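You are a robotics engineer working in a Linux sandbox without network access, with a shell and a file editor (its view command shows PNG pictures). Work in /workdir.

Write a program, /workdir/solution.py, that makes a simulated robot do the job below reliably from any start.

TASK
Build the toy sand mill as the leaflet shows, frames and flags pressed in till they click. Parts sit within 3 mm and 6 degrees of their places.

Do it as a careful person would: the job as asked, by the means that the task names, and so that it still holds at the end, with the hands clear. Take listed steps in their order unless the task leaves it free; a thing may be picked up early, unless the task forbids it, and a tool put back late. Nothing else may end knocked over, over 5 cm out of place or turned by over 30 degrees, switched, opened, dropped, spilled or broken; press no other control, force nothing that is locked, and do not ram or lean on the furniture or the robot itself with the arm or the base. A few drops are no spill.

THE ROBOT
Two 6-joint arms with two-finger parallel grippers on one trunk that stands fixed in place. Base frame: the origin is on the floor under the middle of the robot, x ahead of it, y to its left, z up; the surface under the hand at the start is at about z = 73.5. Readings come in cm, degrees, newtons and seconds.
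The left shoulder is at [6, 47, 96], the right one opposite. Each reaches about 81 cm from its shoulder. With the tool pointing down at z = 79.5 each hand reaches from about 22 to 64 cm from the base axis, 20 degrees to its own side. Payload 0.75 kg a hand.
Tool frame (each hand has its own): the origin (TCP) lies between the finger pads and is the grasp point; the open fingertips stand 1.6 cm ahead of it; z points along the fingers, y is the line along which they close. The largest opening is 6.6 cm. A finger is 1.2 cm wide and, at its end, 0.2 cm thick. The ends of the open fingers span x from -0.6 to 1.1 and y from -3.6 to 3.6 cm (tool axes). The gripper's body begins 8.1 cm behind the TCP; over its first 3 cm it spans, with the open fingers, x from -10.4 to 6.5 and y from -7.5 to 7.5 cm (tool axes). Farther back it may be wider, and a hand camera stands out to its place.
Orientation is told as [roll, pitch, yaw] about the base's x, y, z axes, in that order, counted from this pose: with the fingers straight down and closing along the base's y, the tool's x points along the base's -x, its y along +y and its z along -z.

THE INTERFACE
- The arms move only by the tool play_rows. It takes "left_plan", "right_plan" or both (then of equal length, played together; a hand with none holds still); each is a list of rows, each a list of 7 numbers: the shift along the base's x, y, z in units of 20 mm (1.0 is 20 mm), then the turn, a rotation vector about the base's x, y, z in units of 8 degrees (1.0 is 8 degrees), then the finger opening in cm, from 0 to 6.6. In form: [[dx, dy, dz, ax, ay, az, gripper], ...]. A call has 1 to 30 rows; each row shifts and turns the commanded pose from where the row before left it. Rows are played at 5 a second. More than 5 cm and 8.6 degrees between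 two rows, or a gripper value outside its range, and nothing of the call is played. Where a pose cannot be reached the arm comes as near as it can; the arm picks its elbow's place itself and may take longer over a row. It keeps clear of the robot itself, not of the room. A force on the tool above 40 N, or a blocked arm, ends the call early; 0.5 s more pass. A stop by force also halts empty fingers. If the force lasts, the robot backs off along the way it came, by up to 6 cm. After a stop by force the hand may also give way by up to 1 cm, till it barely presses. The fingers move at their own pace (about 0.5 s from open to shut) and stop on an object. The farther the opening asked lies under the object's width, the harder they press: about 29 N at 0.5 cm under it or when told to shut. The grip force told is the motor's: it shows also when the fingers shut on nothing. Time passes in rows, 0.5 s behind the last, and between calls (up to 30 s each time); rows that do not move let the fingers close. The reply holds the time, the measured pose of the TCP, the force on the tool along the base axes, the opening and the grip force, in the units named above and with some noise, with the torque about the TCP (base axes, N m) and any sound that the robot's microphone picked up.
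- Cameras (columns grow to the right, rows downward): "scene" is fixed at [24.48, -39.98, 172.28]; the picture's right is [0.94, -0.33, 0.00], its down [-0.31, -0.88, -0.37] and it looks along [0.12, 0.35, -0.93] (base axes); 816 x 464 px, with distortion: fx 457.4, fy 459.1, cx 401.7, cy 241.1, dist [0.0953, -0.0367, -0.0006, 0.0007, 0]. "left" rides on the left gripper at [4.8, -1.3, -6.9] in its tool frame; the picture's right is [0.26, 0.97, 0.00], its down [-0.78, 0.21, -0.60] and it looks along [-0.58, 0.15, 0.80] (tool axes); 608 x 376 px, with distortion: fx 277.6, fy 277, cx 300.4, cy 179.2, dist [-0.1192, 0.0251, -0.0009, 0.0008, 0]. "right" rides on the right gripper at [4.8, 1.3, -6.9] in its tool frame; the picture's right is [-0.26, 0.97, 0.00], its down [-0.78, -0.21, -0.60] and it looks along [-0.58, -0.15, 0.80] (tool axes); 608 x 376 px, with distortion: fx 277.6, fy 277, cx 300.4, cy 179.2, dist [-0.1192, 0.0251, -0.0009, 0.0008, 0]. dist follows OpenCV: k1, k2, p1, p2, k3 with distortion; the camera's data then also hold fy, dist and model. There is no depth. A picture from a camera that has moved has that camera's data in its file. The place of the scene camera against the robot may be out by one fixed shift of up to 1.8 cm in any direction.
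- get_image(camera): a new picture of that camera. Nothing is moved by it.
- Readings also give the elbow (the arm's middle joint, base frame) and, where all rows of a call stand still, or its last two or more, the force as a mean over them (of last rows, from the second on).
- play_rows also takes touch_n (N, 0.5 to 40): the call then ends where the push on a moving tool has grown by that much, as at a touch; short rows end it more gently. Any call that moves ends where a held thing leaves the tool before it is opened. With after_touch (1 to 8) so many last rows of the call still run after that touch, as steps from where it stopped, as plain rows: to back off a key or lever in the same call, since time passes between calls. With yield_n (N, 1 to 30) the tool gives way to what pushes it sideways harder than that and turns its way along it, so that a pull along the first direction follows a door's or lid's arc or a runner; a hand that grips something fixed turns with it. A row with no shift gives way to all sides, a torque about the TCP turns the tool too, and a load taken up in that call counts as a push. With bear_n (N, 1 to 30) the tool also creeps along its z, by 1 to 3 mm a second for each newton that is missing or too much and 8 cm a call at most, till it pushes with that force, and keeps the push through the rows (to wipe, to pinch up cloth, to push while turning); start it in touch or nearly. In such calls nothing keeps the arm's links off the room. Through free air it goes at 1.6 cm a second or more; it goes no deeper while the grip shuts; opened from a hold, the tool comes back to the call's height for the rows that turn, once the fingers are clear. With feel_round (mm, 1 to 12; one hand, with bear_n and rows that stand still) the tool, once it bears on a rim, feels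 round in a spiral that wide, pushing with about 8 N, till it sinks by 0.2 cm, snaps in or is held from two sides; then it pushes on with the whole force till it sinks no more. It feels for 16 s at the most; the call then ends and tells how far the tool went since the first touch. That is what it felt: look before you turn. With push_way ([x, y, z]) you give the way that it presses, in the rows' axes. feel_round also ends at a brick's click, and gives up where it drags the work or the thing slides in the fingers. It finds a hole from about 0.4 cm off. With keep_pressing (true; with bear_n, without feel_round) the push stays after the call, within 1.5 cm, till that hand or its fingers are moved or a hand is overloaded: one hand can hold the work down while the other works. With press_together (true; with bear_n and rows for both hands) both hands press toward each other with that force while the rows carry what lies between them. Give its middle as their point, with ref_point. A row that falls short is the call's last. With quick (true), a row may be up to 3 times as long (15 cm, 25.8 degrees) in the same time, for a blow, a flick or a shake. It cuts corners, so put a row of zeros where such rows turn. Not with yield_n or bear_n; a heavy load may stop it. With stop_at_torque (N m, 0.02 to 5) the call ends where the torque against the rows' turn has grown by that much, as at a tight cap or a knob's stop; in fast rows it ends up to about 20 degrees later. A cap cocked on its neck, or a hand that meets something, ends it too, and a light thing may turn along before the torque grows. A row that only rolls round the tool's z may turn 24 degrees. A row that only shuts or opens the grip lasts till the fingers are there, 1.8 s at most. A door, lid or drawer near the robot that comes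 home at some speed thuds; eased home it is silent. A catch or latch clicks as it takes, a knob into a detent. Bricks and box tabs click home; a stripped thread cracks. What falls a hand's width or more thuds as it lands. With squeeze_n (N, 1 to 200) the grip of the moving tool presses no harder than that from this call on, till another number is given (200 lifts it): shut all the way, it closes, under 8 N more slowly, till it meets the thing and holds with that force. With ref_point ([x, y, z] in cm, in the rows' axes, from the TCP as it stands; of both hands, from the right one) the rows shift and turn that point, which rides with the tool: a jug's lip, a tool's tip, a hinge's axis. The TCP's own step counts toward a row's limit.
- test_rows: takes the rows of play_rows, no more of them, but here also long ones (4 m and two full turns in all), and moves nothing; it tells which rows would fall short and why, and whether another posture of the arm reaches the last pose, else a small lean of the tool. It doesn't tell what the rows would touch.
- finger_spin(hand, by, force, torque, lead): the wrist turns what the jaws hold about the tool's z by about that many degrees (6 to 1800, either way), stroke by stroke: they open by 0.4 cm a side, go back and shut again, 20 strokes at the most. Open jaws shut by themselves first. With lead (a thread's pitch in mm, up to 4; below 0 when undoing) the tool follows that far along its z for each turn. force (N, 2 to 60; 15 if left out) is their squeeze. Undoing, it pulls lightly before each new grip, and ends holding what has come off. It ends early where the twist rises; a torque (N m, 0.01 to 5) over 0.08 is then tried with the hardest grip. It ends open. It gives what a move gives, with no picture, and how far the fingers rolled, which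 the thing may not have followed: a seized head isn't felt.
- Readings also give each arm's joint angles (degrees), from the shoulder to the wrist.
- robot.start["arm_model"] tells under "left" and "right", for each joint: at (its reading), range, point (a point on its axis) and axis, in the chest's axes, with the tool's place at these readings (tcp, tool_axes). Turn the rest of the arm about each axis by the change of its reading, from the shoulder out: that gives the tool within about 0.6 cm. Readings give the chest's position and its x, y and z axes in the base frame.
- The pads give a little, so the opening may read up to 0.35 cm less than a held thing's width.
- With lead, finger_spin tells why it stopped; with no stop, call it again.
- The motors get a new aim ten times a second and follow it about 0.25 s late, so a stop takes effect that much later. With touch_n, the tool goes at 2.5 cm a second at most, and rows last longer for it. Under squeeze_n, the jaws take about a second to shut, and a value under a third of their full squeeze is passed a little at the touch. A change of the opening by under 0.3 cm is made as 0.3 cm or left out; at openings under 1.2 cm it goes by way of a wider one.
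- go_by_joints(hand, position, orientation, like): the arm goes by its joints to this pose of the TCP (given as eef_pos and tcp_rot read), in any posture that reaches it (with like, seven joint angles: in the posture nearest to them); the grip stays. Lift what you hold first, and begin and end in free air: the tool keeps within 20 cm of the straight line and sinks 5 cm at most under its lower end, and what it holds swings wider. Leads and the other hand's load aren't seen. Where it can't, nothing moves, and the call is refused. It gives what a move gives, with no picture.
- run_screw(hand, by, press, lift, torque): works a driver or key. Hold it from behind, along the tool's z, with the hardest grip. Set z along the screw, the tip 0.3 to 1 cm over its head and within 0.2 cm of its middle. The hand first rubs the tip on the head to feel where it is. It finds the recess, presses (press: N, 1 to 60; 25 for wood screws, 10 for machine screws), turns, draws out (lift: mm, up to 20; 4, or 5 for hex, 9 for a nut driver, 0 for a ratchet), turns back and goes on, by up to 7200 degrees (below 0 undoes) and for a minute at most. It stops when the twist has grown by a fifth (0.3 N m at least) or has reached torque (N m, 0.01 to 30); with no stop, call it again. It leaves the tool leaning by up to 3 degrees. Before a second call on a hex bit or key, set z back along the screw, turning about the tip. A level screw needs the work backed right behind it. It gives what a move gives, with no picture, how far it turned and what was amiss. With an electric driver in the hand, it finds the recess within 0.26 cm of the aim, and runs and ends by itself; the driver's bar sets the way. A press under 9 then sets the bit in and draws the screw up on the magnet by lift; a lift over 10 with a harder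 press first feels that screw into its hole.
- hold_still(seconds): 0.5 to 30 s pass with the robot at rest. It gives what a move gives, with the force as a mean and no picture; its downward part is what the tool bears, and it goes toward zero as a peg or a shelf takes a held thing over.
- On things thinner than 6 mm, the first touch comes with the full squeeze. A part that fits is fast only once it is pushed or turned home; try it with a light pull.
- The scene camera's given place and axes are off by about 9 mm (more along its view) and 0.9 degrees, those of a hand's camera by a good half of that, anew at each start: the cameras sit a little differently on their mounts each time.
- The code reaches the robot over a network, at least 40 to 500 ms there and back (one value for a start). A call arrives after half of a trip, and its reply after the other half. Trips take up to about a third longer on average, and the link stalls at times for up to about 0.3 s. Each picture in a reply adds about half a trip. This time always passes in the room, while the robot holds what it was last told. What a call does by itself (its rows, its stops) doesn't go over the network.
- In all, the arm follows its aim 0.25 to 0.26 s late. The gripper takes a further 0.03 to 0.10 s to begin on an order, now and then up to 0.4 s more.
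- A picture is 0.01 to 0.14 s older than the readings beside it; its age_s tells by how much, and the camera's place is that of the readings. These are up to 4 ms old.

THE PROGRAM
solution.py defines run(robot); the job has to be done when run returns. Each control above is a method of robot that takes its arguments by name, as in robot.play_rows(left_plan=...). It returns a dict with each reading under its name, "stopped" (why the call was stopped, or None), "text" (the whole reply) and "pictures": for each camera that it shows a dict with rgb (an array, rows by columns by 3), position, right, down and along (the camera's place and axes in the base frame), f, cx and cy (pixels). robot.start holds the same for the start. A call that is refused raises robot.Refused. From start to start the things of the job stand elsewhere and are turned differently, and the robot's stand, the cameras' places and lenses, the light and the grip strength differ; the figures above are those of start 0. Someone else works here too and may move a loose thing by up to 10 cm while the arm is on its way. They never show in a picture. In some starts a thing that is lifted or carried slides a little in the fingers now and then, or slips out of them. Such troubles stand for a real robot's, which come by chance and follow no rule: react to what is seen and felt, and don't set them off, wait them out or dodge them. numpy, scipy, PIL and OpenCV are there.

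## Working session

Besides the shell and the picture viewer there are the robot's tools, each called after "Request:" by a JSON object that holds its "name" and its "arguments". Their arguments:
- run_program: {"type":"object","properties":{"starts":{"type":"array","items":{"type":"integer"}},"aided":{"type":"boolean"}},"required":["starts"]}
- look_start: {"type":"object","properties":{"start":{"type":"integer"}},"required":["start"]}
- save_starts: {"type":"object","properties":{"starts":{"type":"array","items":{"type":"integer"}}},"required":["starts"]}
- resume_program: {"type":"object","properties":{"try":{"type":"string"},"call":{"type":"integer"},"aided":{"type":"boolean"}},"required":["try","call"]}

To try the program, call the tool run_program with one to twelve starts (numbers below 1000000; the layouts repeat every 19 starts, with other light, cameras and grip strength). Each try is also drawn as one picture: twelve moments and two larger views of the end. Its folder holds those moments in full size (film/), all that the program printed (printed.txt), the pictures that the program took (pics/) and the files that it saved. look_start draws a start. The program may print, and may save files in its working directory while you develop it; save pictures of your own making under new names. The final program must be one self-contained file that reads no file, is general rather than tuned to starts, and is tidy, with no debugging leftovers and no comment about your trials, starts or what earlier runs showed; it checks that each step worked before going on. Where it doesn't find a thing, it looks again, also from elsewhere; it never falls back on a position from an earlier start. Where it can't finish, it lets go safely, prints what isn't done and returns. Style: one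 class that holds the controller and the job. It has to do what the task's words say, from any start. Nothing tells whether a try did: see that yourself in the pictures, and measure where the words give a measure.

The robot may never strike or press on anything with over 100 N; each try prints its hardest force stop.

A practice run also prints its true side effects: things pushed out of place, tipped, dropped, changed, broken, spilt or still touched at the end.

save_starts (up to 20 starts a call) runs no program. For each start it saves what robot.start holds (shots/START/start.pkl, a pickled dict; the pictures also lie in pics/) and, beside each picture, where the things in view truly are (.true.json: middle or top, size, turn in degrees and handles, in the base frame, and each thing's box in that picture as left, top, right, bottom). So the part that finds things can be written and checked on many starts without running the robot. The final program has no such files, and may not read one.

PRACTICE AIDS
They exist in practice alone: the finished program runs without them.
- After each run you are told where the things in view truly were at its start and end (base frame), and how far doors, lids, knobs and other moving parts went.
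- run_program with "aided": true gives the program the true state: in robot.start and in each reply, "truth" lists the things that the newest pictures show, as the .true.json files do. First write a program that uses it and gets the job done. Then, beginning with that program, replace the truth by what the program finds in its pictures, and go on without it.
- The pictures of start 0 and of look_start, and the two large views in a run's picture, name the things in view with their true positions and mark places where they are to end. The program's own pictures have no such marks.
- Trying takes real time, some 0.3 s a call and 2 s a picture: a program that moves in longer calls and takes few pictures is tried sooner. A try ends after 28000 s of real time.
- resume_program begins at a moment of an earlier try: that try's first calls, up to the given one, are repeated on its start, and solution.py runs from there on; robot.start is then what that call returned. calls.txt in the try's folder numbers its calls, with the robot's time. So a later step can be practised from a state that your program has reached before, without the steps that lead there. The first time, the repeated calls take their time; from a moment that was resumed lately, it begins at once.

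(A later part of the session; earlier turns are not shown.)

```bash
cd /workdir && ls && wc -l src/*.py && cat src/g_robot.py
```

```text
base.py
build.sh
dev.py
devtools.py
devwrap.py
e1.py
e2.py
e3.py
e4.py
e5.py
ed.py
kin.py
par.sh
pics
runs
shapes.py
shots
solution.py
src
start0
t_full.py
t_joint.py
t_survey.py
tmp
   79 src/a_geom.py
   85 src/b_kin.py
   92 src/c_mesh.py
   46 src/cc_hand.py
  204 src/d_parts.py
  306 src/e_vision.py
  161 src/f_search.py
  617 src/g_robot.py
 1590 total
# --------------------------------------------------------------------------------- controller

ROW = np.array([2.0, 2, 2, 8, 8, 8])                        # One unit of each number of a row.
SAG = np.array([0, 0.45, -0.2, 0, 1.0, 0])                  # How far each joint hangs past its command.
FRICTION = np.array([0.2, 0.76, 0.36, 0.28, 0.4, 0.32])     # How far it trails a moving command.
SPRING = np.array([200.0, 246, 170, 90, 90, 60])            # Its stiffness in N m per radian.
SIGHT = {hand: unit(np.array([-0.45, -0.12 * side, 0.885])) for hand, side in SIDE.items()}   # Between the fingers.

# Where the left hand looks to see its half of the table, and how it is turned: x, y, yaw, tilt.
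SURVEY = (43, 22, 0, -5), (47, -2, -60, 8), (42, 20, -100, -5), (38, 38, -10, -10), (55, 27, 0, 0), (42, 30, 70, 0)
MIDDLE = -4.0       # The y of the line between the two halves.
SLACK = 1.2         # How much wider than a part the fingers open.
HANDS_APART = 4.5   # The room that the two hands leave between them.


class MillBuilder:
    """Drives the two arms and builds the mill with them."""

    def __init__(self, robot):
        self.robot = robot
        self.arms = {hand: self.new_arm(hand) for hand in SIDE}
        self.things, self.basin, self.boards = [], None, []
        self.take_in(robot.start)

    # ------------------------------------------------------------------------------ readings

    @staticmethod
    def told_tool(reply, hand):
        rotation = Rotation.from_euler("xyz", reply[hand + "_tcp_rot"], degrees=True).as_matrix()
        return pose(reply[hand + "_eef_pos"], rotation @ DOWN)

    @staticmethod
    def told_camera(picture):
        axes = np.array([picture["right"], picture["down"], picture["along"]]).T
        return pose(picture["position"], Rotation.from_matrix(axes).as_matrix())

    def new_arm(self, hand):
        """An arm's state.  `bias` is what its true joint angles have more than the readings."""
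        tool, picture = self.told_tool(self.robot.start, hand), self.robot.start["pictures"][hand]
        mount = inv(tool) @ self.told_camera(picture)
        return SimpleNamespace(
            hand=hand, command=pose(tool[:3, 3], DOWN), opening=WIDEST, bias=np.zeros(6), sag=SAG.copy(),
            told_mount=mount, mount=mount, white=white_of(picture["rgb"]))

    def set_joints(self, arm, told):
        arm.q = inverse(arm.hand, told) + arm.bias
        arm.pose = forward(arm.hand, arm.q)

    def take_in(self, reply):
        self.reply = reply
        for hand, arm in self.arms.items():
            self.set_joints(arm, self.told_tool(reply, hand))
            arm.width = reply[hand + "_width"]

    def look(self, arm, picture=None):
        """A view from this arm's camera."""
        picture = picture or self.robot.get_image(camera=arm.hand)["pictures"][arm.hand]
        self.set_joints(arm, self.told_camera(picture) @ inv(arm.told_mount))
        view = make_view(picture, arm.white, arm.pose @ arm.mount)
        view.arm, view.readings = arm, arm.q - arm.bias
        for hand, each in self.arms.items():
            view.tools[hand] = each.pose
            block_fingers(view, each.pose, each.width)
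        return view

    # -------------------------------------------------------------------------------- motion

    @staticmethod
    def command_for(arm, q, way=0.0):
        """The pose to ask for so that the joints, which move the given way, end at these angles."""
        return forward(arm.hand, q - arm.bias - arm.sag + FRICTION * np.tanh(way / 0.15))

    def play(self, arm, commands):
        """Plays a list of commanded poses, one a row."""
        rows = []
        for command in commands:
            step = offset(arm.command, command)
            count = int(max(norm(step[:3]) / 4.9, norm(step[3:]) / 8.5)) + 1
            rows += [[*(step / count / ROW).tolist(), float(arm.opening)]] * count
            arm.command = command
        for first in range(0, len(rows), 30):
            self.take_in(self.robot.play_rows(**{arm.hand + "_plan": rows[first:first + 30]}))
            if self.reply["stopped"]:
                arm.command = self.told_tool(self.reply, arm.hand)
                raise RuntimeError(f"the {arm.hand} arm stopped: {self.reply['stopped']}")

    def glide(self, arm, stops, step=2.5):
        """Moves the joints through these stops, `step` cm a row."""
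        path = joint_path(arm.hand, [arm.q, *stops], step)
        self.play(arm, [self.command_for(arm, b, b - a) for a, b in zip([arm.q, *path], path)])

    def set_fingers(self, arm, opening):
        arm.opening = min(opening, WIDEST)
        self.play(arm, [arm.command] * 2)

    # ---------------------------------------------------------------------- finding things

    def fit_mount(self, arm, picture):
        """Finds where the camera truly sits on the hand, from the outlines of the fingers."""
        view = self.look(arm, picture)
        view.pose, view.blocked = arm.mount, 0 * view.blocked
        fingers = SimpleNamespace(mesh=mesh(finger_faces(arm.width, (3.4, 0))), colour="black", core=None)
        loosen(view, 0.5, 0.4)
        fit([view], [thing(fingers, pose())], (30, 20, 12, 7, 5, 3, 2, 2))
        arm.mount = view.pose

    @staticmethod
    def aimed(arm, point, yaw, tilt, distance):
        """The tool pose from which the camera sees a point between the fingers."""
        return pose(point, attitude(yaw, tilt)) @ pose(-arm.mount[:3, 3] - distance * SIGHT[arm.hand])

    def survey_poses(self, arm):
        side = SIDE[arm.hand]
        return [self.aimed(arm, (x, MIDDLE - side * (y - MIDDLE), TABLE), -side * yaw, tilt, 39) for x, y, yaw, tilt in SURVEY]

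    def calibrate(self, views):
        """Finds the errors of the joints' readings, from the boards and the basin, which lie still and level."""
        (near, right), (far, left) = TABLE_TOP
        regions = {"basin": TABLE_TOP, "frame board": ((near, MIDDLE), (far, left)), "wheel board": ((near, right), (far, MIDDLE))}
        finds = [(view, search([view], KINDS[name], [], region)) for view in views for name, region in regions.items()]
        finds = [(view, find) for view, find in finds if find and find.merit > 0.3]
        if {find.kind.name for _, find in finds} != set(regions):
            raise RuntimeError("the basin and the two boards were not all found")
        sightings = [(view, list(regions).index(find.kind.name), inv(view.pose) @ find.pose,
                      np.linalg.cholesky(np.linalg.inv(4 * find.spread + np.diag([0.02] * 3 + [0.09] * 3))).T)
                     for view, find in finds]

        def unpack(numbers):
            return (dict(zip(SIDE, numbers[:12].reshape(2, 6))),
                    [pose((x, y, TABLE), turn(yaw * Z)) for x, y, yaw in numbers[12:].reshape(3, 3)])

        def errors(numbers):
            biases, places = unpack(numbers)
            result = [numbers[:12] / 2.5]
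            for view, index, relative, weight in sightings:
                seen = forward(view.arm.hand, view.readings + biases[view.arm.hand]) @ view.arm.mount @ relative
                result.append(weight @ offset(nearest_twin(KINDS["basin"], seen, places[index]), places[index]))
            return np.concatenate(result)

        best = [max((find for _, find in finds if find.kind.name == name), key=lambda find: find.merit) for name in regions]
        numbers = np.r_[np.zeros(12), np.ravel([(*find.pose[:2, 3], heading(find.pose[:, 0])) for find in best])]
        for loss in ("soft_l1", "cauchy"):
            numbers = least_squares(errors, numbers, loss=loss, f_scale=2.0, max_nfev=25).x
        biases, places = unpack(numbers)
        for hand, arm in self.arms.items():
            arm.bias = biases[hand]
        for view in views:
            view.pose = forward(view.arm.hand, view.readings + view.arm.bias) @ view.arm.mount
        self.things = [thing(KINDS[name], place) for name, place in zip(regions, places)]
        self.basin, *self.boards = self.things
        self.take_in(self.reply)

    def survey(self):
        """Looks the table over with both hands and finds every part."""
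        views = []
        for hand, arm in self.arms.items():
            self.fit_mount(arm, self.robot.start["pictures"][hand])
            views.append(self.look(arm, self.robot.start["pictures"][hand]))
        for hand, arm in self.arms.items():
            self.park(self.arms[OTHER[hand]])
            for tool in self.survey_poses(arm):
                self.travel(arm, tool)
                views.append(self.look(arm))
        self.calibrate(views)
        self.read_label(views)
        for name, _, _ in LEAFLET:
            for _ in range(1 + KINDS[name].clicks):
                part = search(views[2:], KINDS[name], self.things)
                if convincing(part):
                    self.things.append(part)

    def read_label(self, views):
        """Turns the basin's axes so that its label, which is not blue, is at -y."""
        strip = np.linspace((-2.5, -4.2, 0.4), (2.5, -4.2, 0.4), 12)
        yellow = np.zeros(2)
        for view in views:
            pixels = pixels_of(view, apply(self.basin.pose, [strip, strip * (1, -1, 1)]))
            colours = sample(view.image, pixels)
            yellow += (in_picture(view, pixels) & (colours[..., 0] - colours[..., 2] > 0.12)).sum(1)
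        if yellow[1] > yellow[0]:
            self.basin.pose = self.basin.pose @ self.basin.kind.twins[1]

    def others(self, part):
        return [each for each in self.things if each is not part]

    def group(self, base):
        """A base and all that is set into it."""
        return [each for each in self.things if base is each or base is each.base]

    def vantage(self, arm, point, yaw, distance):
        """A free pose from which the hand sees a point from above, turned about as asked; None if there is none."""
        tree, options = self.obstacles(), []
        for more, tilt, farther in product(range(-180, 180, 15), (-10, 0, 12, 25), (0, 4, 9, 15)):
            tool = self.aimed(arm, point, yaw + more, tilt, distance + farther)
            q = posture(arm.hand, tool)
            if q is not None:
                options.append((strain(q) + abs(more) / 40 + abs(tilt) / 15 + farther / 4, q, tool))
        options.sort(key=lambda option: option[0])
        return next((tool for _, q, tool in options if self.room(arm_balls(arm.hand, q, WIDEST), tree) > 2), None)

    def find(self, its_kind, near=None):
        """Looks for a part that is not accounted for: around a point first, then all over the table."""
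        if near is not None:
            arm = self.arms[min(SIDE, key=lambda hand: norm(near - SHOULDER[hand]))]
            stops = [(each, self.vantage(each, near, heading(near - SHOULDER[each.hand]) + more, 32))
                     for each in (arm, self.arms[OTHER[arm.hand]]) for more in (0, 60, -60)]
        else:
            stops = []
        stops += [(arm, tool) for arm in self.arms.values() for tool in self.survey_poses(arm)]
        views = []
        for arm, tool in stops:
            if tool is None or self.load_of(arm):
                continue
            arm.opening = WIDEST
            self.travel(arm, tool)
            views.append(self.look(arm))
            part = search(views[-3:], its_kind, self.things) if len(views) > 1 else None
            if convincing(part):
                self.things.append(part)
                return part
        raise RuntimeError(f"no {its_kind.name} was found")

    # ------------------------------------------------------------------------ keeping clear

    def load_of(self, arm):
        return next((part for part in self.things if part.base is arm), None)

    def floor(self, points):
        """Height of the table or of a board under each point."""
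        on_board = [(np.abs(apply(inv(board.pose), points)[:, :2]) - BOARD_HALF < 0.15).all(1) for board in self.boards]
        return TABLE + BOARD * np.any(on_board, 0)

    def obstacles(self, without=None, extra=()):
        """Points of all that stands on the table and on the boards, ready to be asked for the nearest."""
        standing = [each for each in self.others(without) if not (each.base and each.base.hand)]
        points = np.vstack([0 * Z] + [apply(place_of(each), each.kind.cloud) for each in (*standing, *extra)])
        return cKDTree(points[np.abs(points[:, 2] - self.floor(points) + 0.4) > 0.65], balanced_tree=False)

    def room(self, balls, tree):
        """The room that a hand has beyond what it needs.  The fingertips may touch the floor."""
        centres, radius, need = balls[:, :3], balls[:, 3], balls[:, 4]
        beside = tree.query(centres, eps=0.1, distance_upper_bound=7.5)[0]
        return (np.minimum(beside, centres[:, 2] - self.floor(centres) + 0.6) - radius - need).min()

    def route(self, arm, tool):
        """The lowest way to a pose over all that stands between, as joint stops and the balls along it."""
        hand, tree, load = arm.hand, self.obstacles(), self.load_of(arm)
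        points = load and apply(load.pose, thinned(load.kind.cloud, 1.2))
        end, best = inverse(hand, tool), None
        if end is None:
            raise RuntimeError(f"the {hand} arm does not reach that far")
        for more in (None, 0, 3, 6, 10, 14, 19, 25):
            top = max(arm.pose[2, 3], tool[2, 3]) + (more or 0)
            stops = [inverse(hand, raised(hand, p, top - p[2, 3])) for p in (arm.pose, tool) if top > p[2, 3] + 0.5]
            stops = [np.clip(q, JOINT_LOW, JOINT_HIGH) for q in stops if more is not None] + [end]
            balls = [arm_balls(hand, q, max(arm.width, arm.opening), points) for q in [arm.q] + joint_path(hand, [arm.q] + stops, 2.5)]
            spare = np.array([self.room(each, tree) for each in balls])
            gone = np.cumsum([0] + [norm(b - a, axis=1).mean() for a, b in zip(balls, balls[1:])])
            need = np.minimum(np.minimum(spare[0] + 0.25 * gone, spare[-1] + 0.25 * (gone[-1] - gone)) - 0.5, 2.0)
            if not best or (spare - need).min() > best[0] + 0.1:
                best = (spare - need).min(), stops, balls
            if best[0] > -0.1:
                break
        return best[1:]

    def travel(self, arm, tool):
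        """Takes a hand to a pose in free air.  The other one makes way if it has to."""
        stops, balls = self.route(arm, tool)
        other = self.arms[OTHER[arm.hand]]
        its_balls = arm_balls(other.hand, other.q, other.width)
        if min(gap_between(each, its_balls) for each in balls) < min(HANDS_APART, gap_between(balls[0], its_balls)) - 1:
< truncated lines 306-371 >
...]
        shifts += [np.r_[apply(each.pose, apply(inv(each.seat), site.pose[:3, 3])) - site.pose[:3, 3], 0 * Z]
                   for each in site.supports if each.kind.axis is Z]
        return carrier_of(site) @ moved(site.pose, *np.mean(shifts or [np.zeros(6)], 0).reshape(2, 3))

    def above_floor(self, hand, tool, width):
        """The tool pose raised so that the fingertips just touch the floor, if they were below it."""
        balls = hand_balls(hand, round(width, 1))
        tips = apply(tool, balls[balls[:, 2] > 1.4, :3])
        return moved(tool, np.clip((self.floor(tips) + 0.08 - tips[:, 2]).max(), 0, 0.4) * Z)

    def holds(self, part, place, shifts):
        """For each hand and grip that can hold the part in this place and at these shifts: cost and tool pose."""
        place = levelled(part.kind, place)
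        tree, found = self.obstacles(part, [thing(part.kind, place)]), {}
        around = self.obstacles(part)
        for hand, (number, each) in product(SIDE, enumerate(part.kind.grips)):
            width, options = min(each.width + SLACK, WIDEST), []
            for twin in part.kind.twins:
                tool = place @ twin @ each.tool
                if tool[2, 2] < -0.42 and abs(tool[2, 1]) < 0.65 and norm(tool[:3, 3] - SHOULDER[hand]) < 78:
                    tool = self.above_floor(hand, tool, width)
                    joints = [posture(hand, moved(tool, shift)) for shift in (0 * Z, *shifts)]
                    cost = max(map(strain, joints)) + 2 * (1 + tool[2, 2]) + 12 * tool[2, 1] ** 2 + each.cost / 2
                    options.append((cost, tool, joints))
            best = np.inf
            for cost, tool, joints in sorted(options, key=lambda option: option[0]):
                if cost >= best:
                    break
                spare = self.room(arm_balls(hand, joints[0], width), tree)
                for q in joints[1:] if spare > -0.2 else ():
                    spare = min(spare, self.room(arm_balls(hand, q, each.width), around))
                cost += 14 * max(0.4 - spare, 0) ** 2
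                if spare > -0.2 and cost < best:
                    best, found[hand, number] = cost, SimpleNamespace(cost=cost, tool=tool)
        return found

    def site_holds(self, part, site):
        return self.holds(part, self.site_pose(site), site.way[:2] @ carrier_of(site)[:3, :3].T)

    @staticmethod
    def link(here, there):
        """The cheapest hold that two places have in common, and its cost."""
        return min(((here[key].cost + there[key].cost, key) for key in here if key in there), default=(np.inf, None))

    def stopovers(self, part):
        """Places where a part can be put down to be taken anew: for a flag its stands, then free spots of a board."""
        its_kind, tree = part.kind, self.obstacles(part)
        if its_kind.name == "flag":
            board = self.boards[1]
            stands = [stand for stand in FLAG_STANDS if tree.query(apply(board.pose, stand + 1.5 * Z))[0] > 1.3]
            yield [self.site(its_kind, pose(stand, turn(yaw * Z)), board) for stand in stands for yaw in range(0, 360, 60)]
        board = min(self.boards, key=lambda each: norm(middle_of(each) - middle_of(part)))
        spots = apply(board.pose, [(x, y, 2) for x in range(-9, 10) for y in range(-7, 8)])
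        spot = spots[tree.query(spots)[0].argmax()]
        places = [place for _, place in resting_poses(its_kind, 45)]
        yield [self.site(its_kind, moved(place, np.r_[(spot - apply(place, its_kind.mesh.middle))[:2], BOARD]))
               for place in places]

    def plan(self, part, sites):
        """The next move of a part toward one of these sites: the arm, the grip, the tool pose and the site."""
        here = self.holds(part, place_of(part), [(part.kind.entry + 1.5) * Z])
        ends = [SimpleNamespace(site=site, holds=self.site_holds(part, site), cost=0.0) for site in sites]

        def cheapest(start):
            return min(((self.link(start, end.holds)[0] + end.cost, k) for k, end in enumerate(ends)))

        for batch in self.stopovers(part) if part is not self.basin else ():
            if cheapest(here)[0] < 14 + 16 * (len(ends) > len(sites)):
                break
            stops = [SimpleNamespace(site=site, holds=self.site_holds(part, site), cost=np.inf) for site in batch]
            ends += stops
            for stop in stops * 2:
                stop.cost = min(stop.cost, cheapest(stop.holds)[0] + 4)
        cost, best = cheapest(here)
        if cost == np.inf:
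            raise RuntimeError(f"the {part.kind.name} cannot be taken to its place from where it lies")
        hand, number = key = self.link(here, ends[best].holds)[1]
        return self.arms[hand], part.kind.grips[number], here[key].tool, ends[best].site

    # ------------------------------------------------------------------------------- picking

    def check_lying(self, part, views):
        """Fits a loose part to new views of it."""
        view = views[-1]
        if len(views) == 1:
            shift, _ = best_shift(view, visible_edges(view, [part]), 20)
            depth = apply(inv(view.pose), middle_of(part))[2]
            part.pose = moved(part.pose, view.pose[:3, :2] @ (shift / view.focal * depth))
        refine(part, views, self.others(part))
        if part.merit < 0.3:
            raise LookupError(f"the {part.kind.name} is not where it was")

    def pick(self, part, sites):
        """Takes a part up.  Returns the arm and the site that the grip was chosen for."""
        attach(part, None)
        arm, hold, tool, site = self.plan(part, sites)
        planned, arm.opening = part.pose, WIDEST
        yaw = heading(tool[:, 1]) - 90
        outward = heading(middle_of(part) - SHOULDER[arm.hand])
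        self.travel(arm, self.vantage(arm, middle_of(part), yaw + 30 * np.sign(wrap(outward - yaw)), 19))
        views = [self.look(arm)]
        self.check_lying(part, views)
        relative = inv(planned) @ tool

        def grasp():
            return self.above_floor(arm.hand, nearest_twin(part.kind, part.pose, planned) @ relative, arm.opening)

        arm.opening = min(hold.width + 3, WIDEST)
        self.travel(arm, raised(arm.hand, grasp(), 4.5))
        views.append(self.look(arm))
        self.check_lying(part, views)
        arm.opening = min(hold.width + SLACK, WIDEST)
        tip = FINGERTIP * Z
        self.settle(arm, raised(arm.hand, grasp(), 3.6 if part.kind.name.endswith("frame") else 2.0), tip, 0.2)
        self.nudge(arm, moved(grasp(), 0.8 * Z), tip)
        self.settle(arm, grasp(), tip, 0.12, 3)
        self.set_fingers(arm, hold.width + 0.3)
        arm.opening = 0.0
        self.play(arm, [self.command_for(arm, arm.q)] * 3)
        if not hold.width - 0.42 < arm.width < hold.width + 0.4:
            raise LookupError(f"the fingers did not close on the {part.kind.name}")
        out = part.pose[:3, 2] if part.pose[2, 2] > 0.98 and part.kind.axis is not X else Z
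        attach(part, arm)
        arm.hold = hold
        self.lift(arm, (part.kind.entry + 1.5) * out)
        self.check_held(arm, part, self.look(arm))
        return arm, site

    def check_held(self, arm, part, view):
        """Finds how the part sits in the fingers."""
        if arm.width < arm.hold.width - 0.42:
            raise LookupError(f"the {part.kind.name} slipped out of the fingers")
        loosen(part, (0.4, 0.15, 0.4), 8)
        fit([view], [part], (16, 10, 6, 4, 3, 2))

    # ------------------------------------------------------------------------------- placing

    def post(self, helper, point, worker, tools):
        """A pose from which the other hand sees the work from the side, clear of the working hand."""
        tree, options = self.obstacles(), []
        busy = np.vstack([arm_balls(worker.hand, inverse(worker.hand, tool), worker.width) for tool in tools])
        own = heading(point - (tools[0] @ worker.mount)[:3, 3])
        for yaw, tilt, distance in product(range(0, 360, 15), (20, 30, 40), (21, 25, 29, 34)):
            tool = self.aimed(helper, point, yaw, tilt, distance)
            q = posture(helper.hand, tool)
            if q is not None:
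                cost = strain(q) + 2 * np.cos(np.radians(yaw - own)) ** 2 + distance / 5 - tilt / 20
                options.append((cost + norm(q - helper.q) / 150, q, tool))
        for _, q, tool in sorted(options, key=lambda option: option[0]):
            balls = arm_balls(helper.hand, q, WIDEST)
            if gap_between(balls, busy) > HANDS_APART and self.room(balls, tree) > 2:
                return tool
        return None

    def sight(self, arm, helper, part, base):
        """Fits a part, and the base with all that is in it, to a view from each hand."""
        views = [self.look(each) for each in (helper, arm) if each]
        if helper:
            side = views[0]
            side.tools[arm.hand] = moved(arm.pose, *offset(arm.pose, side.tools[arm.hand]).reshape(2, 3) / 2)
            loosen(side, 0.3, 0.7)
        group = [each for each in self.group(base) if each is not part]
        level = pose((*base.pose[:2, 3], TABLE), turn(heading(base.pose[:, 0]) * Z))
        for each in group:
            if each.seat is not None:
                loosen(each, (0.08, 0.08, 0.04), 0.7, nearest_twin(each.kind, each.seat, each.pose))
        loosen(base, (0.5, 0.5, 0.25), (0.6, 0.6, 4), level)
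        loosen(part, 0.3, 5)
        fit(views, group + [part], (12, 7, 4, 3, 2, 1.5), 3.0)
        if base.score < 0.3:
            raise LookupError(f"the {base.kind.name} is not where it was")

    def place(self, arm, part, site):
        """Sets the held part into a site, presses it home, lets go and looks whether it sits."""
        its_kind, base, helper = part.kind, site.base, self.arms[OTHER[arm.hand]]
        axes = carrier_of(site)[:3, :3]
        grip_now = SimpleNamespace(tool=inv(part.pose), width=arm.width, cost=0.0)
        probe = copy(part)
        probe.kind = SimpleNamespace(**{**vars(its_kind), "grips": [grip_now]})
        found = self.site_holds(probe, site).get((arm.hand, 0))
        if not found:
            raise RuntimeError(f"the {its_kind.name} sits in the fingers so that it cannot be put in")

        def tool_at(shift):
            return moved(nearest_twin(its_kind, self.site_pose(site), found.tool @ part.pose), axes @ shift) @ inv(part.pose)

        def foot():
            return apply(part.pose, its_kind.foot)

        post = base and self.post(helper, self.site_pose(site)[:3, 3], arm, [tool_at(0 * Z), tool_at(site.way[0])])
        if post is None:
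            helper = None
        else:
            helper.opening = WIDEST
            self.travel(helper, post)
        self.travel(arm, tool_at(site.way[0]))
        for shift in site.way[1:]:
            if base:
                self.sight(arm, helper, part, base)
            self.settle(arm, tool_at(shift), foot(), 0.15)
        if base:
            self.sight(arm, helper, part, base)
        self.nudge(arm, tool_at((its_kind.entry + 0.45) * Z), foot())
        self.settle(arm, tool_at((its_kind.entry + 0.2) * Z), foot(), 0.07 if base else 0.3, 10)
        self.shift(arm, -0.65 * Z)
        self.lift(arm, (tool_at(0 * Z)[2, 3] - arm.pose[2, 3]) * Z, 0.35)
        self.press(arm, part, tool_at(0 * Z), its_kind.clicks and base is self.basin)
        self.let_go(arm, part, base)
        if base:
            self.sight(arm, helper, part, base)
            shift, rotation = misfit(its_kind, place_of(part), self.site_pose(site))
            if base is self.basin and (shift > 0.3 or rotation > 5):
                raise RuntimeError(f"the {its_kind.name} sits {10 * shift:.0f} mm and {rotation:.0f} degrees off its place")

    def press(self, arm, part, home, click):
        """Presses the held part straight down, lightly or till it clicks."""
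        q = inverse(arm.hand, moved(arm.pose, (home[2, 3] - arm.pose[2, 3]) * Z))
        point = apply(place_of(part), part.kind.foot)
        for force in (3, 8, 13, 18, 23, 28) if click else (1.5,):
            self.push(arm, q, point, -force * Z)
            if "click" in self.reply["text"].lower():
                break
        self.push(arm, arm.q, point, 0 * Z)

    def let_go(self, arm, part, base):
        """Opens the fingers and draws them back from the part."""
        attach(part, base)
        self.set_fingers(arm, arm.width + SLACK)
        tree = self.obstacles()

        def room_along(way):
            joints = [inverse(arm.hand, moved(arm.pose, way * distance)) for distance in (1, 2, 3, 4.5)]
            return sum(-9 if q is None else min(self.room(arm_balls(arm.hand, q, arm.width), tree), 0.5) for q in joints)

        self.lift(arm, 4.5 * max((-arm.pose[:3, 2], Z, unit(Z - arm.pose[:3, 2])), key=room_along))

    # ------------------------------------------------------------------------------- the job

    def bring(self, part, sites):
        """Gets a part into one of the sites, by way of stopovers if it has to."""
        for _ in range(4):
            arm, site = self.pick(part, sites)
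            self.place(arm, part, site)
            if any(site is each for each in sites):
                return
        raise RuntimeError(f"the {part.kind.name} did not get to its place")

    def set_basin(self):
        """Step 1: stands the basin between the boards, where both hands reach it."""
        corners = np.array([apply(board.pose, (-BOARD_HALF[0], side * BOARD_HALF[1], 0)) for board, side in zip(self.boards, (-1, 1))])
        x, y = max(corners[:, 0].max() + 5, 35), np.clip(MIDDLE, corners[1, 1] + 11, corners[0, 1] - 10.5)
        self.bring(self.basin, [self.site(self.basin.kind, pose((x, y, TABLE), turn(-45 * Z)))])

    def steps(self):
        """The leaflet's further steps, as a kind, a place in the basin and what it sits on."""
        away = np.sign(self.basin.pose[:3, 0] @ (self.basin.pose[:3, 3] - SHOULDER["left"]))
        for name, height, support in LEAFLET:
            first = SPAN * (1 if name == "flag" else away)
            for x in (first, -first) if KINDS[name].clicks else (0,):
                yield KINDS[name], pose((x, 0, height)), support

    def do_step(self, its_kind, seat, support):
        loose = [each for each in self.things if each.kind is its_kind and each.seat is None]
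        part = loose[0] if loose else self.find(its_kind)
        supports = [each for each in self.things if each.kind.name == support and each.seat is not None]
        sides = (1, -1) if its_kind.name in ("funnel", "sieve") else (0,)
        self.bring(part, [self.site(its_kind, seat, self.basin, supports, side) for side in sides])
        part.seat, part.pose = seat, nearest_twin(its_kind, part.pose, seat)

    def build(self):
        self.survey()
        self.set_basin()
        for step in self.steps():
            self.do_step(*step)
        for arm in self.arms.values():
            self.park(arm)


def run(robot):
    MillBuilder(robot).build()
```

```bash
cd /workdir && cat src/a_geom.py src/b_kin.py src/c_mesh.py src/cc_hand.py
```

```text
"""Builds the toy sand mill with two arms, guided by the hand cameras.

Every part has a small mesh.  The meshes are fitted to the edges in the pictures, which tells
where a part lies against the fingers and where a held part hangs against the mill.
Lengths are in cm, angles in degrees, poses are 4 x 4 matrices.
"""
from copy import copy
from functools import lru_cache
from itertools import product
from types import SimpleNamespace

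import cv2
import numpy as np
from scipy.optimize import least_squares
from scipy.spatial import cKDTree
from scipy.spatial.distance import cdist
from scipy.spatial.transform import Rotation

# ------------------------------------------------------------------------------------- poses

X, Y, Z = np.eye(3)
norm = np.linalg.norm


def unit(v):
    return v / np.maximum(norm(v, axis=-1, keepdims=True), 1e-12)


def turn(vector):
    """Rotation matrix of a rotation vector."""
    return cv2.Rodrigues(np.radians(np.asarray(vector, float)))[0]


def turn_of(matrix):
    """Rotation vector of a rotation matrix or of a pose."""
    return Rotation.from_matrix(matrix[:3, :3]).as_rotvec(degrees=True)


def pose(position=(0, 0, 0), rotation=np.eye(3)):
    result = np.eye(4)
    result[:3, :3], result[:3, 3] = rotation, position
    return result


def inv(p):
    return pose(-p[:3, :3].T @ p[:3, 3], p[:3, :3].T)


def apply(p, points):
    return np.asarray(points, float) @ p[:3, :3].T + p[:3, 3]


def moved(p, shift=(0, 0, 0), vector=(0, 0, 0)):
    """The pose shifted, and turned about its own origin, both in the outer axes."""
    return pose(p[:3, 3] + shift, turn(vector) @ p[:3, :3])


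def offset(start, end):
    """Shift and rotation vector that `moved` needs to take one pose to another."""
    return np.r_[end[:3, 3] - start[:3, 3], turn_of(end[:3, :3] @ start[:3, :3].T)]


def angle(a, b):
    return np.degrees(np.arccos(np.clip(unit(a) @ unit(b), -1, 1)))


def swing(a, b):
    """Rotation vector of the least turn that takes direction a to direction b."""
    return unit(np.cross(a, b)) * angle(a, b)


def heading(v):
    return np.degrees(np.arctan2(v[1], v[0]))


def wrap(degrees):
    return (degrees + 180) % 360 - 180


# -------------------------------------------------------------------------------------- arms

SIDE = {"left": -1, "right": 1}
OTHER = {"left": "right", "right": "left"}
SHOULDER = {hand: np.array([6.0, -47.0 * side, 96.0]) for hand, side in SIDE.items()}
UPPER_ARM, FOREARM, HAND = np.array([5.955, 0.0, 30.0]), 30.0, 19.975
JOINT_LOW = np.array([-168.0, -55.0, 24.0, -168.0, 12.0, -168.0])
JOINT_HIGH = np.array([168.0, 66.0, 165.0, 168.0, 120.0, 168.0])
DOWN = np.diag([-1.0, 1.0, -1.0])


def chain(hand, q):
    """Tool pose at these joint angles, with a point on each joint's axis and the axes."""
    point, rotation = SHOULDER[hand], np.eye(3)
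    points, axes = [], []
    roll = SIDE[hand] * Z
    links = (0 * Z, UPPER_ARM, FOREARM * Z, 0 * Z, 0 * Z, HAND * Z)
    for value, axis, link in zip(q, (roll, Y, Y, roll, Y, roll), links):
        points.append(point)
        axes.append(rotation @ axis)
        rotation = rotation @ turn(axis * value)
        point = point + rotation @ link
    return pose(point, rotation), np.array(points), np.array(axes)


def forward(hand, q):
    return chain(hand, q)[0]


def jacobian(hand, q, point):
    """Shift of a point that rides with the tool, and the tool's turn, per degree of each joint."""
    _, points, axes = chain(hand, q)
    return np.vstack([np.radians(np.cross(axes, point - points)).T, axes.T])


def inverse(hand, tool):
    """Joint angles for a tool pose, elbow up and wrist bent down; None if it is too far off."""
    wrist = tool[:3, 3] - HAND * tool[:3, 2] - SHOULDER[hand]
    span, upper = norm(wrist), norm(UPPER_ARM)
    if not 10 < span < upper + FOREARM:
        return None
    crank = angle(UPPER_ARM, Z)
    lift = np.degrees(np.arccos((upper ** 2 + span ** 2 - FOREARM ** 2) / (2 * upper * span)))
    bend = np.degrees(np.arccos((span ** 2 - upper ** 2 - FOREARM ** 2) / (2 * upper * FOREARM)))
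    waist, shoulder, elbow = heading(wrist), angle(wrist, Z) - lift - crank, bend + crank
    rest = (turn(Z * waist) @ turn(Y * (shoulder + elbow))).T @ tool[:3, :3]
    side = SIDE[hand]
    return np.array([side * waist, shoulder, elbow, side * heading(rest[:, 2]), angle(rest[:, 2], Z),
                     side * heading([-rest[2, 0], rest[2, 1]])])


def attitude(yaw, tilt=0.0):
    """The tool pointing down, then leaning so that its fingers point to the heading `yaw`."""
    return turn(Z * yaw) @ turn(-Y * tilt) @ DOWN


def posture(hand, tool):
    """Joint angles for a tool pose if the arm can take it with some room to spare, else None."""
    q = inverse(hand, tool)
    return q if q is not None and (JOINT_LOW < q).all() and (q < JOINT_HIGH).all() else None


def strain(q):
    """How awkward a posture is: a stretched elbow, a straight wrist, much roll."""
    if q is None:
        return np.inf
    return (max(50 - q[2], 0) / 16) ** 2 + (max(35 - q[4], 0) / 18) ** 2 + (q[3] / 110) ** 2 + (q[5] / 140) ** 4


def raised(hand, tool, height):
    """The tool pose swung up about the shoulder by about that height, which keeps it in reach."""
    wrist = tool[:3, 3] - HAND * tool[:3, 2] - SHOULDER[hand]
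    return moved(tool, turn(unit(np.cross(wrist, Z)) * np.degrees(height / norm(wrist))) @ wrist - wrist)


def joint_path(hand, stops, step):
    """Joint angles through these stops, so close that the tool goes about `step` from one to the next."""
    path = []
    for a, b in zip(stops, stops[1:]):
        poses = [forward(hand, q) for q in np.linspace(a, b, 5)]
        shift, rotation = sum(norm(offset(*pair).reshape(2, 3), axis=1) for pair in zip(poses, poses[1:]))
        path += list(np.linspace(a, b, int(max(shift / step, rotation / 7.5)) + 2)[1:])
    return path


# ------------------------------------------------------------------------------------ meshes
# A face is a list of loops: its outline, counter-clockwise from outside, and then its holes.


def circle(radius, z, x=0.0, count=28):
    a = np.arange(count) * 2 * np.pi / count
    radius *= 1 + (np.pi / count) ** 2 / 4
    return np.c_[x + radius * np.cos(a), radius * np.sin(a), np.full(count, z)]


def rectangle(half_x, half_y, z, x=0.0, y=0.0):
    return np.array([[x + i * half_x, y + j * half_y, z] for i, j in ((1, 1), (-1, 1), (-1, -1), (1, -1))])


def rounded(half_x, half_y, radius, z):
    corners = rectangle(half_x - radius, half_y - radius, z)
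    return np.array([corner + radius * np.array([np.cos(a), np.sin(a), 0])
                     for k, corner in enumerate(corners) for a in np.linspace(k, k + 1, 7) * np.pi / 2])


def loft(rings, bottom=True, top=True):
    """Skin over a stack of rings.  Rings that go downward make the wall of a hole."""
    faces = [[np.array([a[i - 1], a[i], b[i], b[i - 1]])] for a, b in zip(rings, rings[1:]) for i in range(len(a))]
    return faces + [[rings[0][::-1]]] * bottom + [[rings[-1]]] * top


def lathe(profile, count=28):
    return loft([circle(radius, z, count=count) for radius, z in profile])


def block(low, high, through=(), blind=()):
    """A block between two rings, with holes that are given as rings from the top down."""
    faces = loft([low, high], False, False)
    faces.append([high] + [hole[0][::-1] for hole in (*through, *blind)])
    faces.append([low[::-1]] + [hole[-1] for hole in through])
    for hole in through:
        faces += loft(hole, False, False)
    for hole in blind:
        faces += loft(hole, False, True)
    return faces


def plate(outline, half):
    return loft([np.c_[outline, np.full(len(outline), z)] for z in (-half, half)])


def placed(faces, rotation):
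    return [[loop @ rotation.T for loop in face] for face in faces]


def mesh(faces):
    """Signed triangles to test what is hidden, and edges with their two faces to find in pictures."""
    normals, anchors, triangles, owners, edges = [], [], [], [], {}
    for index, face in enumerate(faces):
        normals.append(unit(np.cross(face[0], np.roll(face[0], -1, 0)).sum(0)))
        anchors.append(face[0][0])
        for loop in face:
            triangles += [(loop[0], a, b) for a, b in zip(loop[1:], loop[2:])]
            owners += [index] * (len(loop) - 2)
            keys = [tuple(point) for point in np.round(loop, 6)]
            for i in range(len(loop)):
                edges.setdefault(frozenset((keys[i - 1], keys[i])), [loop[i - 1], loop[i], index, index])[3] = index
    normals, triangles = np.array(normals), np.array(triangles)
    start, end, first, second = (np.array(column) for column in zip(*edges.values()))
    low, high = triangles.min((0, 1)), triangles.max((0, 1))
    return SimpleNamespace(
        corners=np.vstack([face[0] for face in faces]), cuts=np.cumsum([0] + [len(face[0]) for face in faces]),
        normals=normals, anchors=np.array(anchors), triangles=triangles, owners=np.array(owners),
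        start=start, end=end, first=first, second=second, low=low, high=high, middle=(low + high) / 2,
        sharp=(normals[first] * normals[second]).sum(1) < 0.8,
        convex=(np.cross(normals[first], normals[second]) * (end - start)).sum(1) > 0)


def cloud_of(faces, spacing=0.3):
    """Points all over the faces, to keep the hands clear of them."""
    points = []
    for outline, *_ in faces:
        for a, b in zip(outline, np.roll(outline, -1, 0)):
            points.append(np.linspace(a, b, int(norm(b - a) / spacing) + 2))
        first = unit(outline[1] - outline[0])
        axes = np.array([first, np.cross(unit(np.cross(outline, np.roll(outline, -1, 0)).sum(0)), first)])
        flat = ((outline - outline[0]) @ axes.T).astype(np.float32)
        grid = np.stack(np.meshgrid(*map(np.arange, flat.min(0), flat.max(0), (spacing, spacing))), -1).reshape(-1, 2)
        inside = np.array([cv2.pointPolygonTest(flat, point, False) > 0 for point in grid.tolist()], bool)
        points.append(outline[0] + grid[inside] @ axes)
    return thinned(np.vstack(points), 0.8 * spacing)


def thinned(points, spacing):
    return points[np.unique(np.round(points / spacing), axis=0, return_index=True)[1]]


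# ------------------------------------------------------------------------------------- hands

FINGERTIP, WIDEST = 1.6, 6.6


def finger_ring(back, side, width):
    """Cross-section of a finger, this far back from its tip."""
    low, high = max(-0.17 - 0.353 * back, -2.1), min(0.83 + 0.196 * back, 2.0)
    inner, thickness = width / 2 + min(0.095 * back, 0.5), min(0.15 + 0.35 * back, 2.8)
    return rectangle((high - low) / 2, thickness / 2, FINGERTIP - back, (low + high) / 2, side * (inner + thickness / 2))


def finger_faces(width, backs):
    return [face for side in (-1, 1) for face in loft([finger_ring(back, side, width) for back in backs])]


@lru_cache(maxsize=None)
def hand_balls(hand, width):
    """Balls that fill the hand, in the tool's axes: rows of x, y, z, radius and the room it needs."""
    balls = [(5.4, 1.45 * SIDE[hand], -7.7, 1.5), (-4, 0, -13, 1.6), (0, 0, -13, 3.3), (0, 0, -17, 3.3)]
    balls += [(x, y, -9.3, 1.3) for x in (-1.8, 0, 1.8) for y in np.linspace(-6.3, 6.3, 7)]
    balls += [(x, y, z, 1.6) for x, z in ((-9.2, -11.8), (-7, -13)) for y in (-1, 1)]
    for side in (-1, 1):
        for back in (0.08, 0.35, 0.7, 1.1, 1.6, 2.2, 2.9, 3.7, 4.7, 5.9, 7.2, 8.5):
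            ring = finger_ring(back, side, width)
            low, high, middle = ring.min(0), ring.max(0), ring.mean(0)
            radius = (high[1] - low[1]) / 2
            balls += [(x, *middle[1:], radius) for x in np.linspace(low[0] + radius, high[0] - radius, 3)]
    balls = np.array(balls)
    return np.c_[balls, 0.2 + 0.05 * (FINGERTIP - balls[:, 2])]


def arm_balls(hand, q, width, load=None):
    """The same in the base frame, with the forearm and with points of a held part."""
    tool, joints, _ = chain(hand, q)
    balls = hand_balls(hand, round(width, 1))
    if load is not None:
        balls = np.vstack([balls, np.c_[load, np.full((len(load), 2), 0.2)]])
    forearm = np.c_[np.linspace(joints[3], joints[2], 6), np.full(6, 3.5), np.full(6, 1.2)]
    return np.vstack([np.c_[apply(tool, balls[:, :3]), balls[:, 3:]], forearm])


def gap_between(a, b):
    return (cdist(a[:, :3], b[:, :3]) - a[:, 3:4] - b[:, 3]).min()
```

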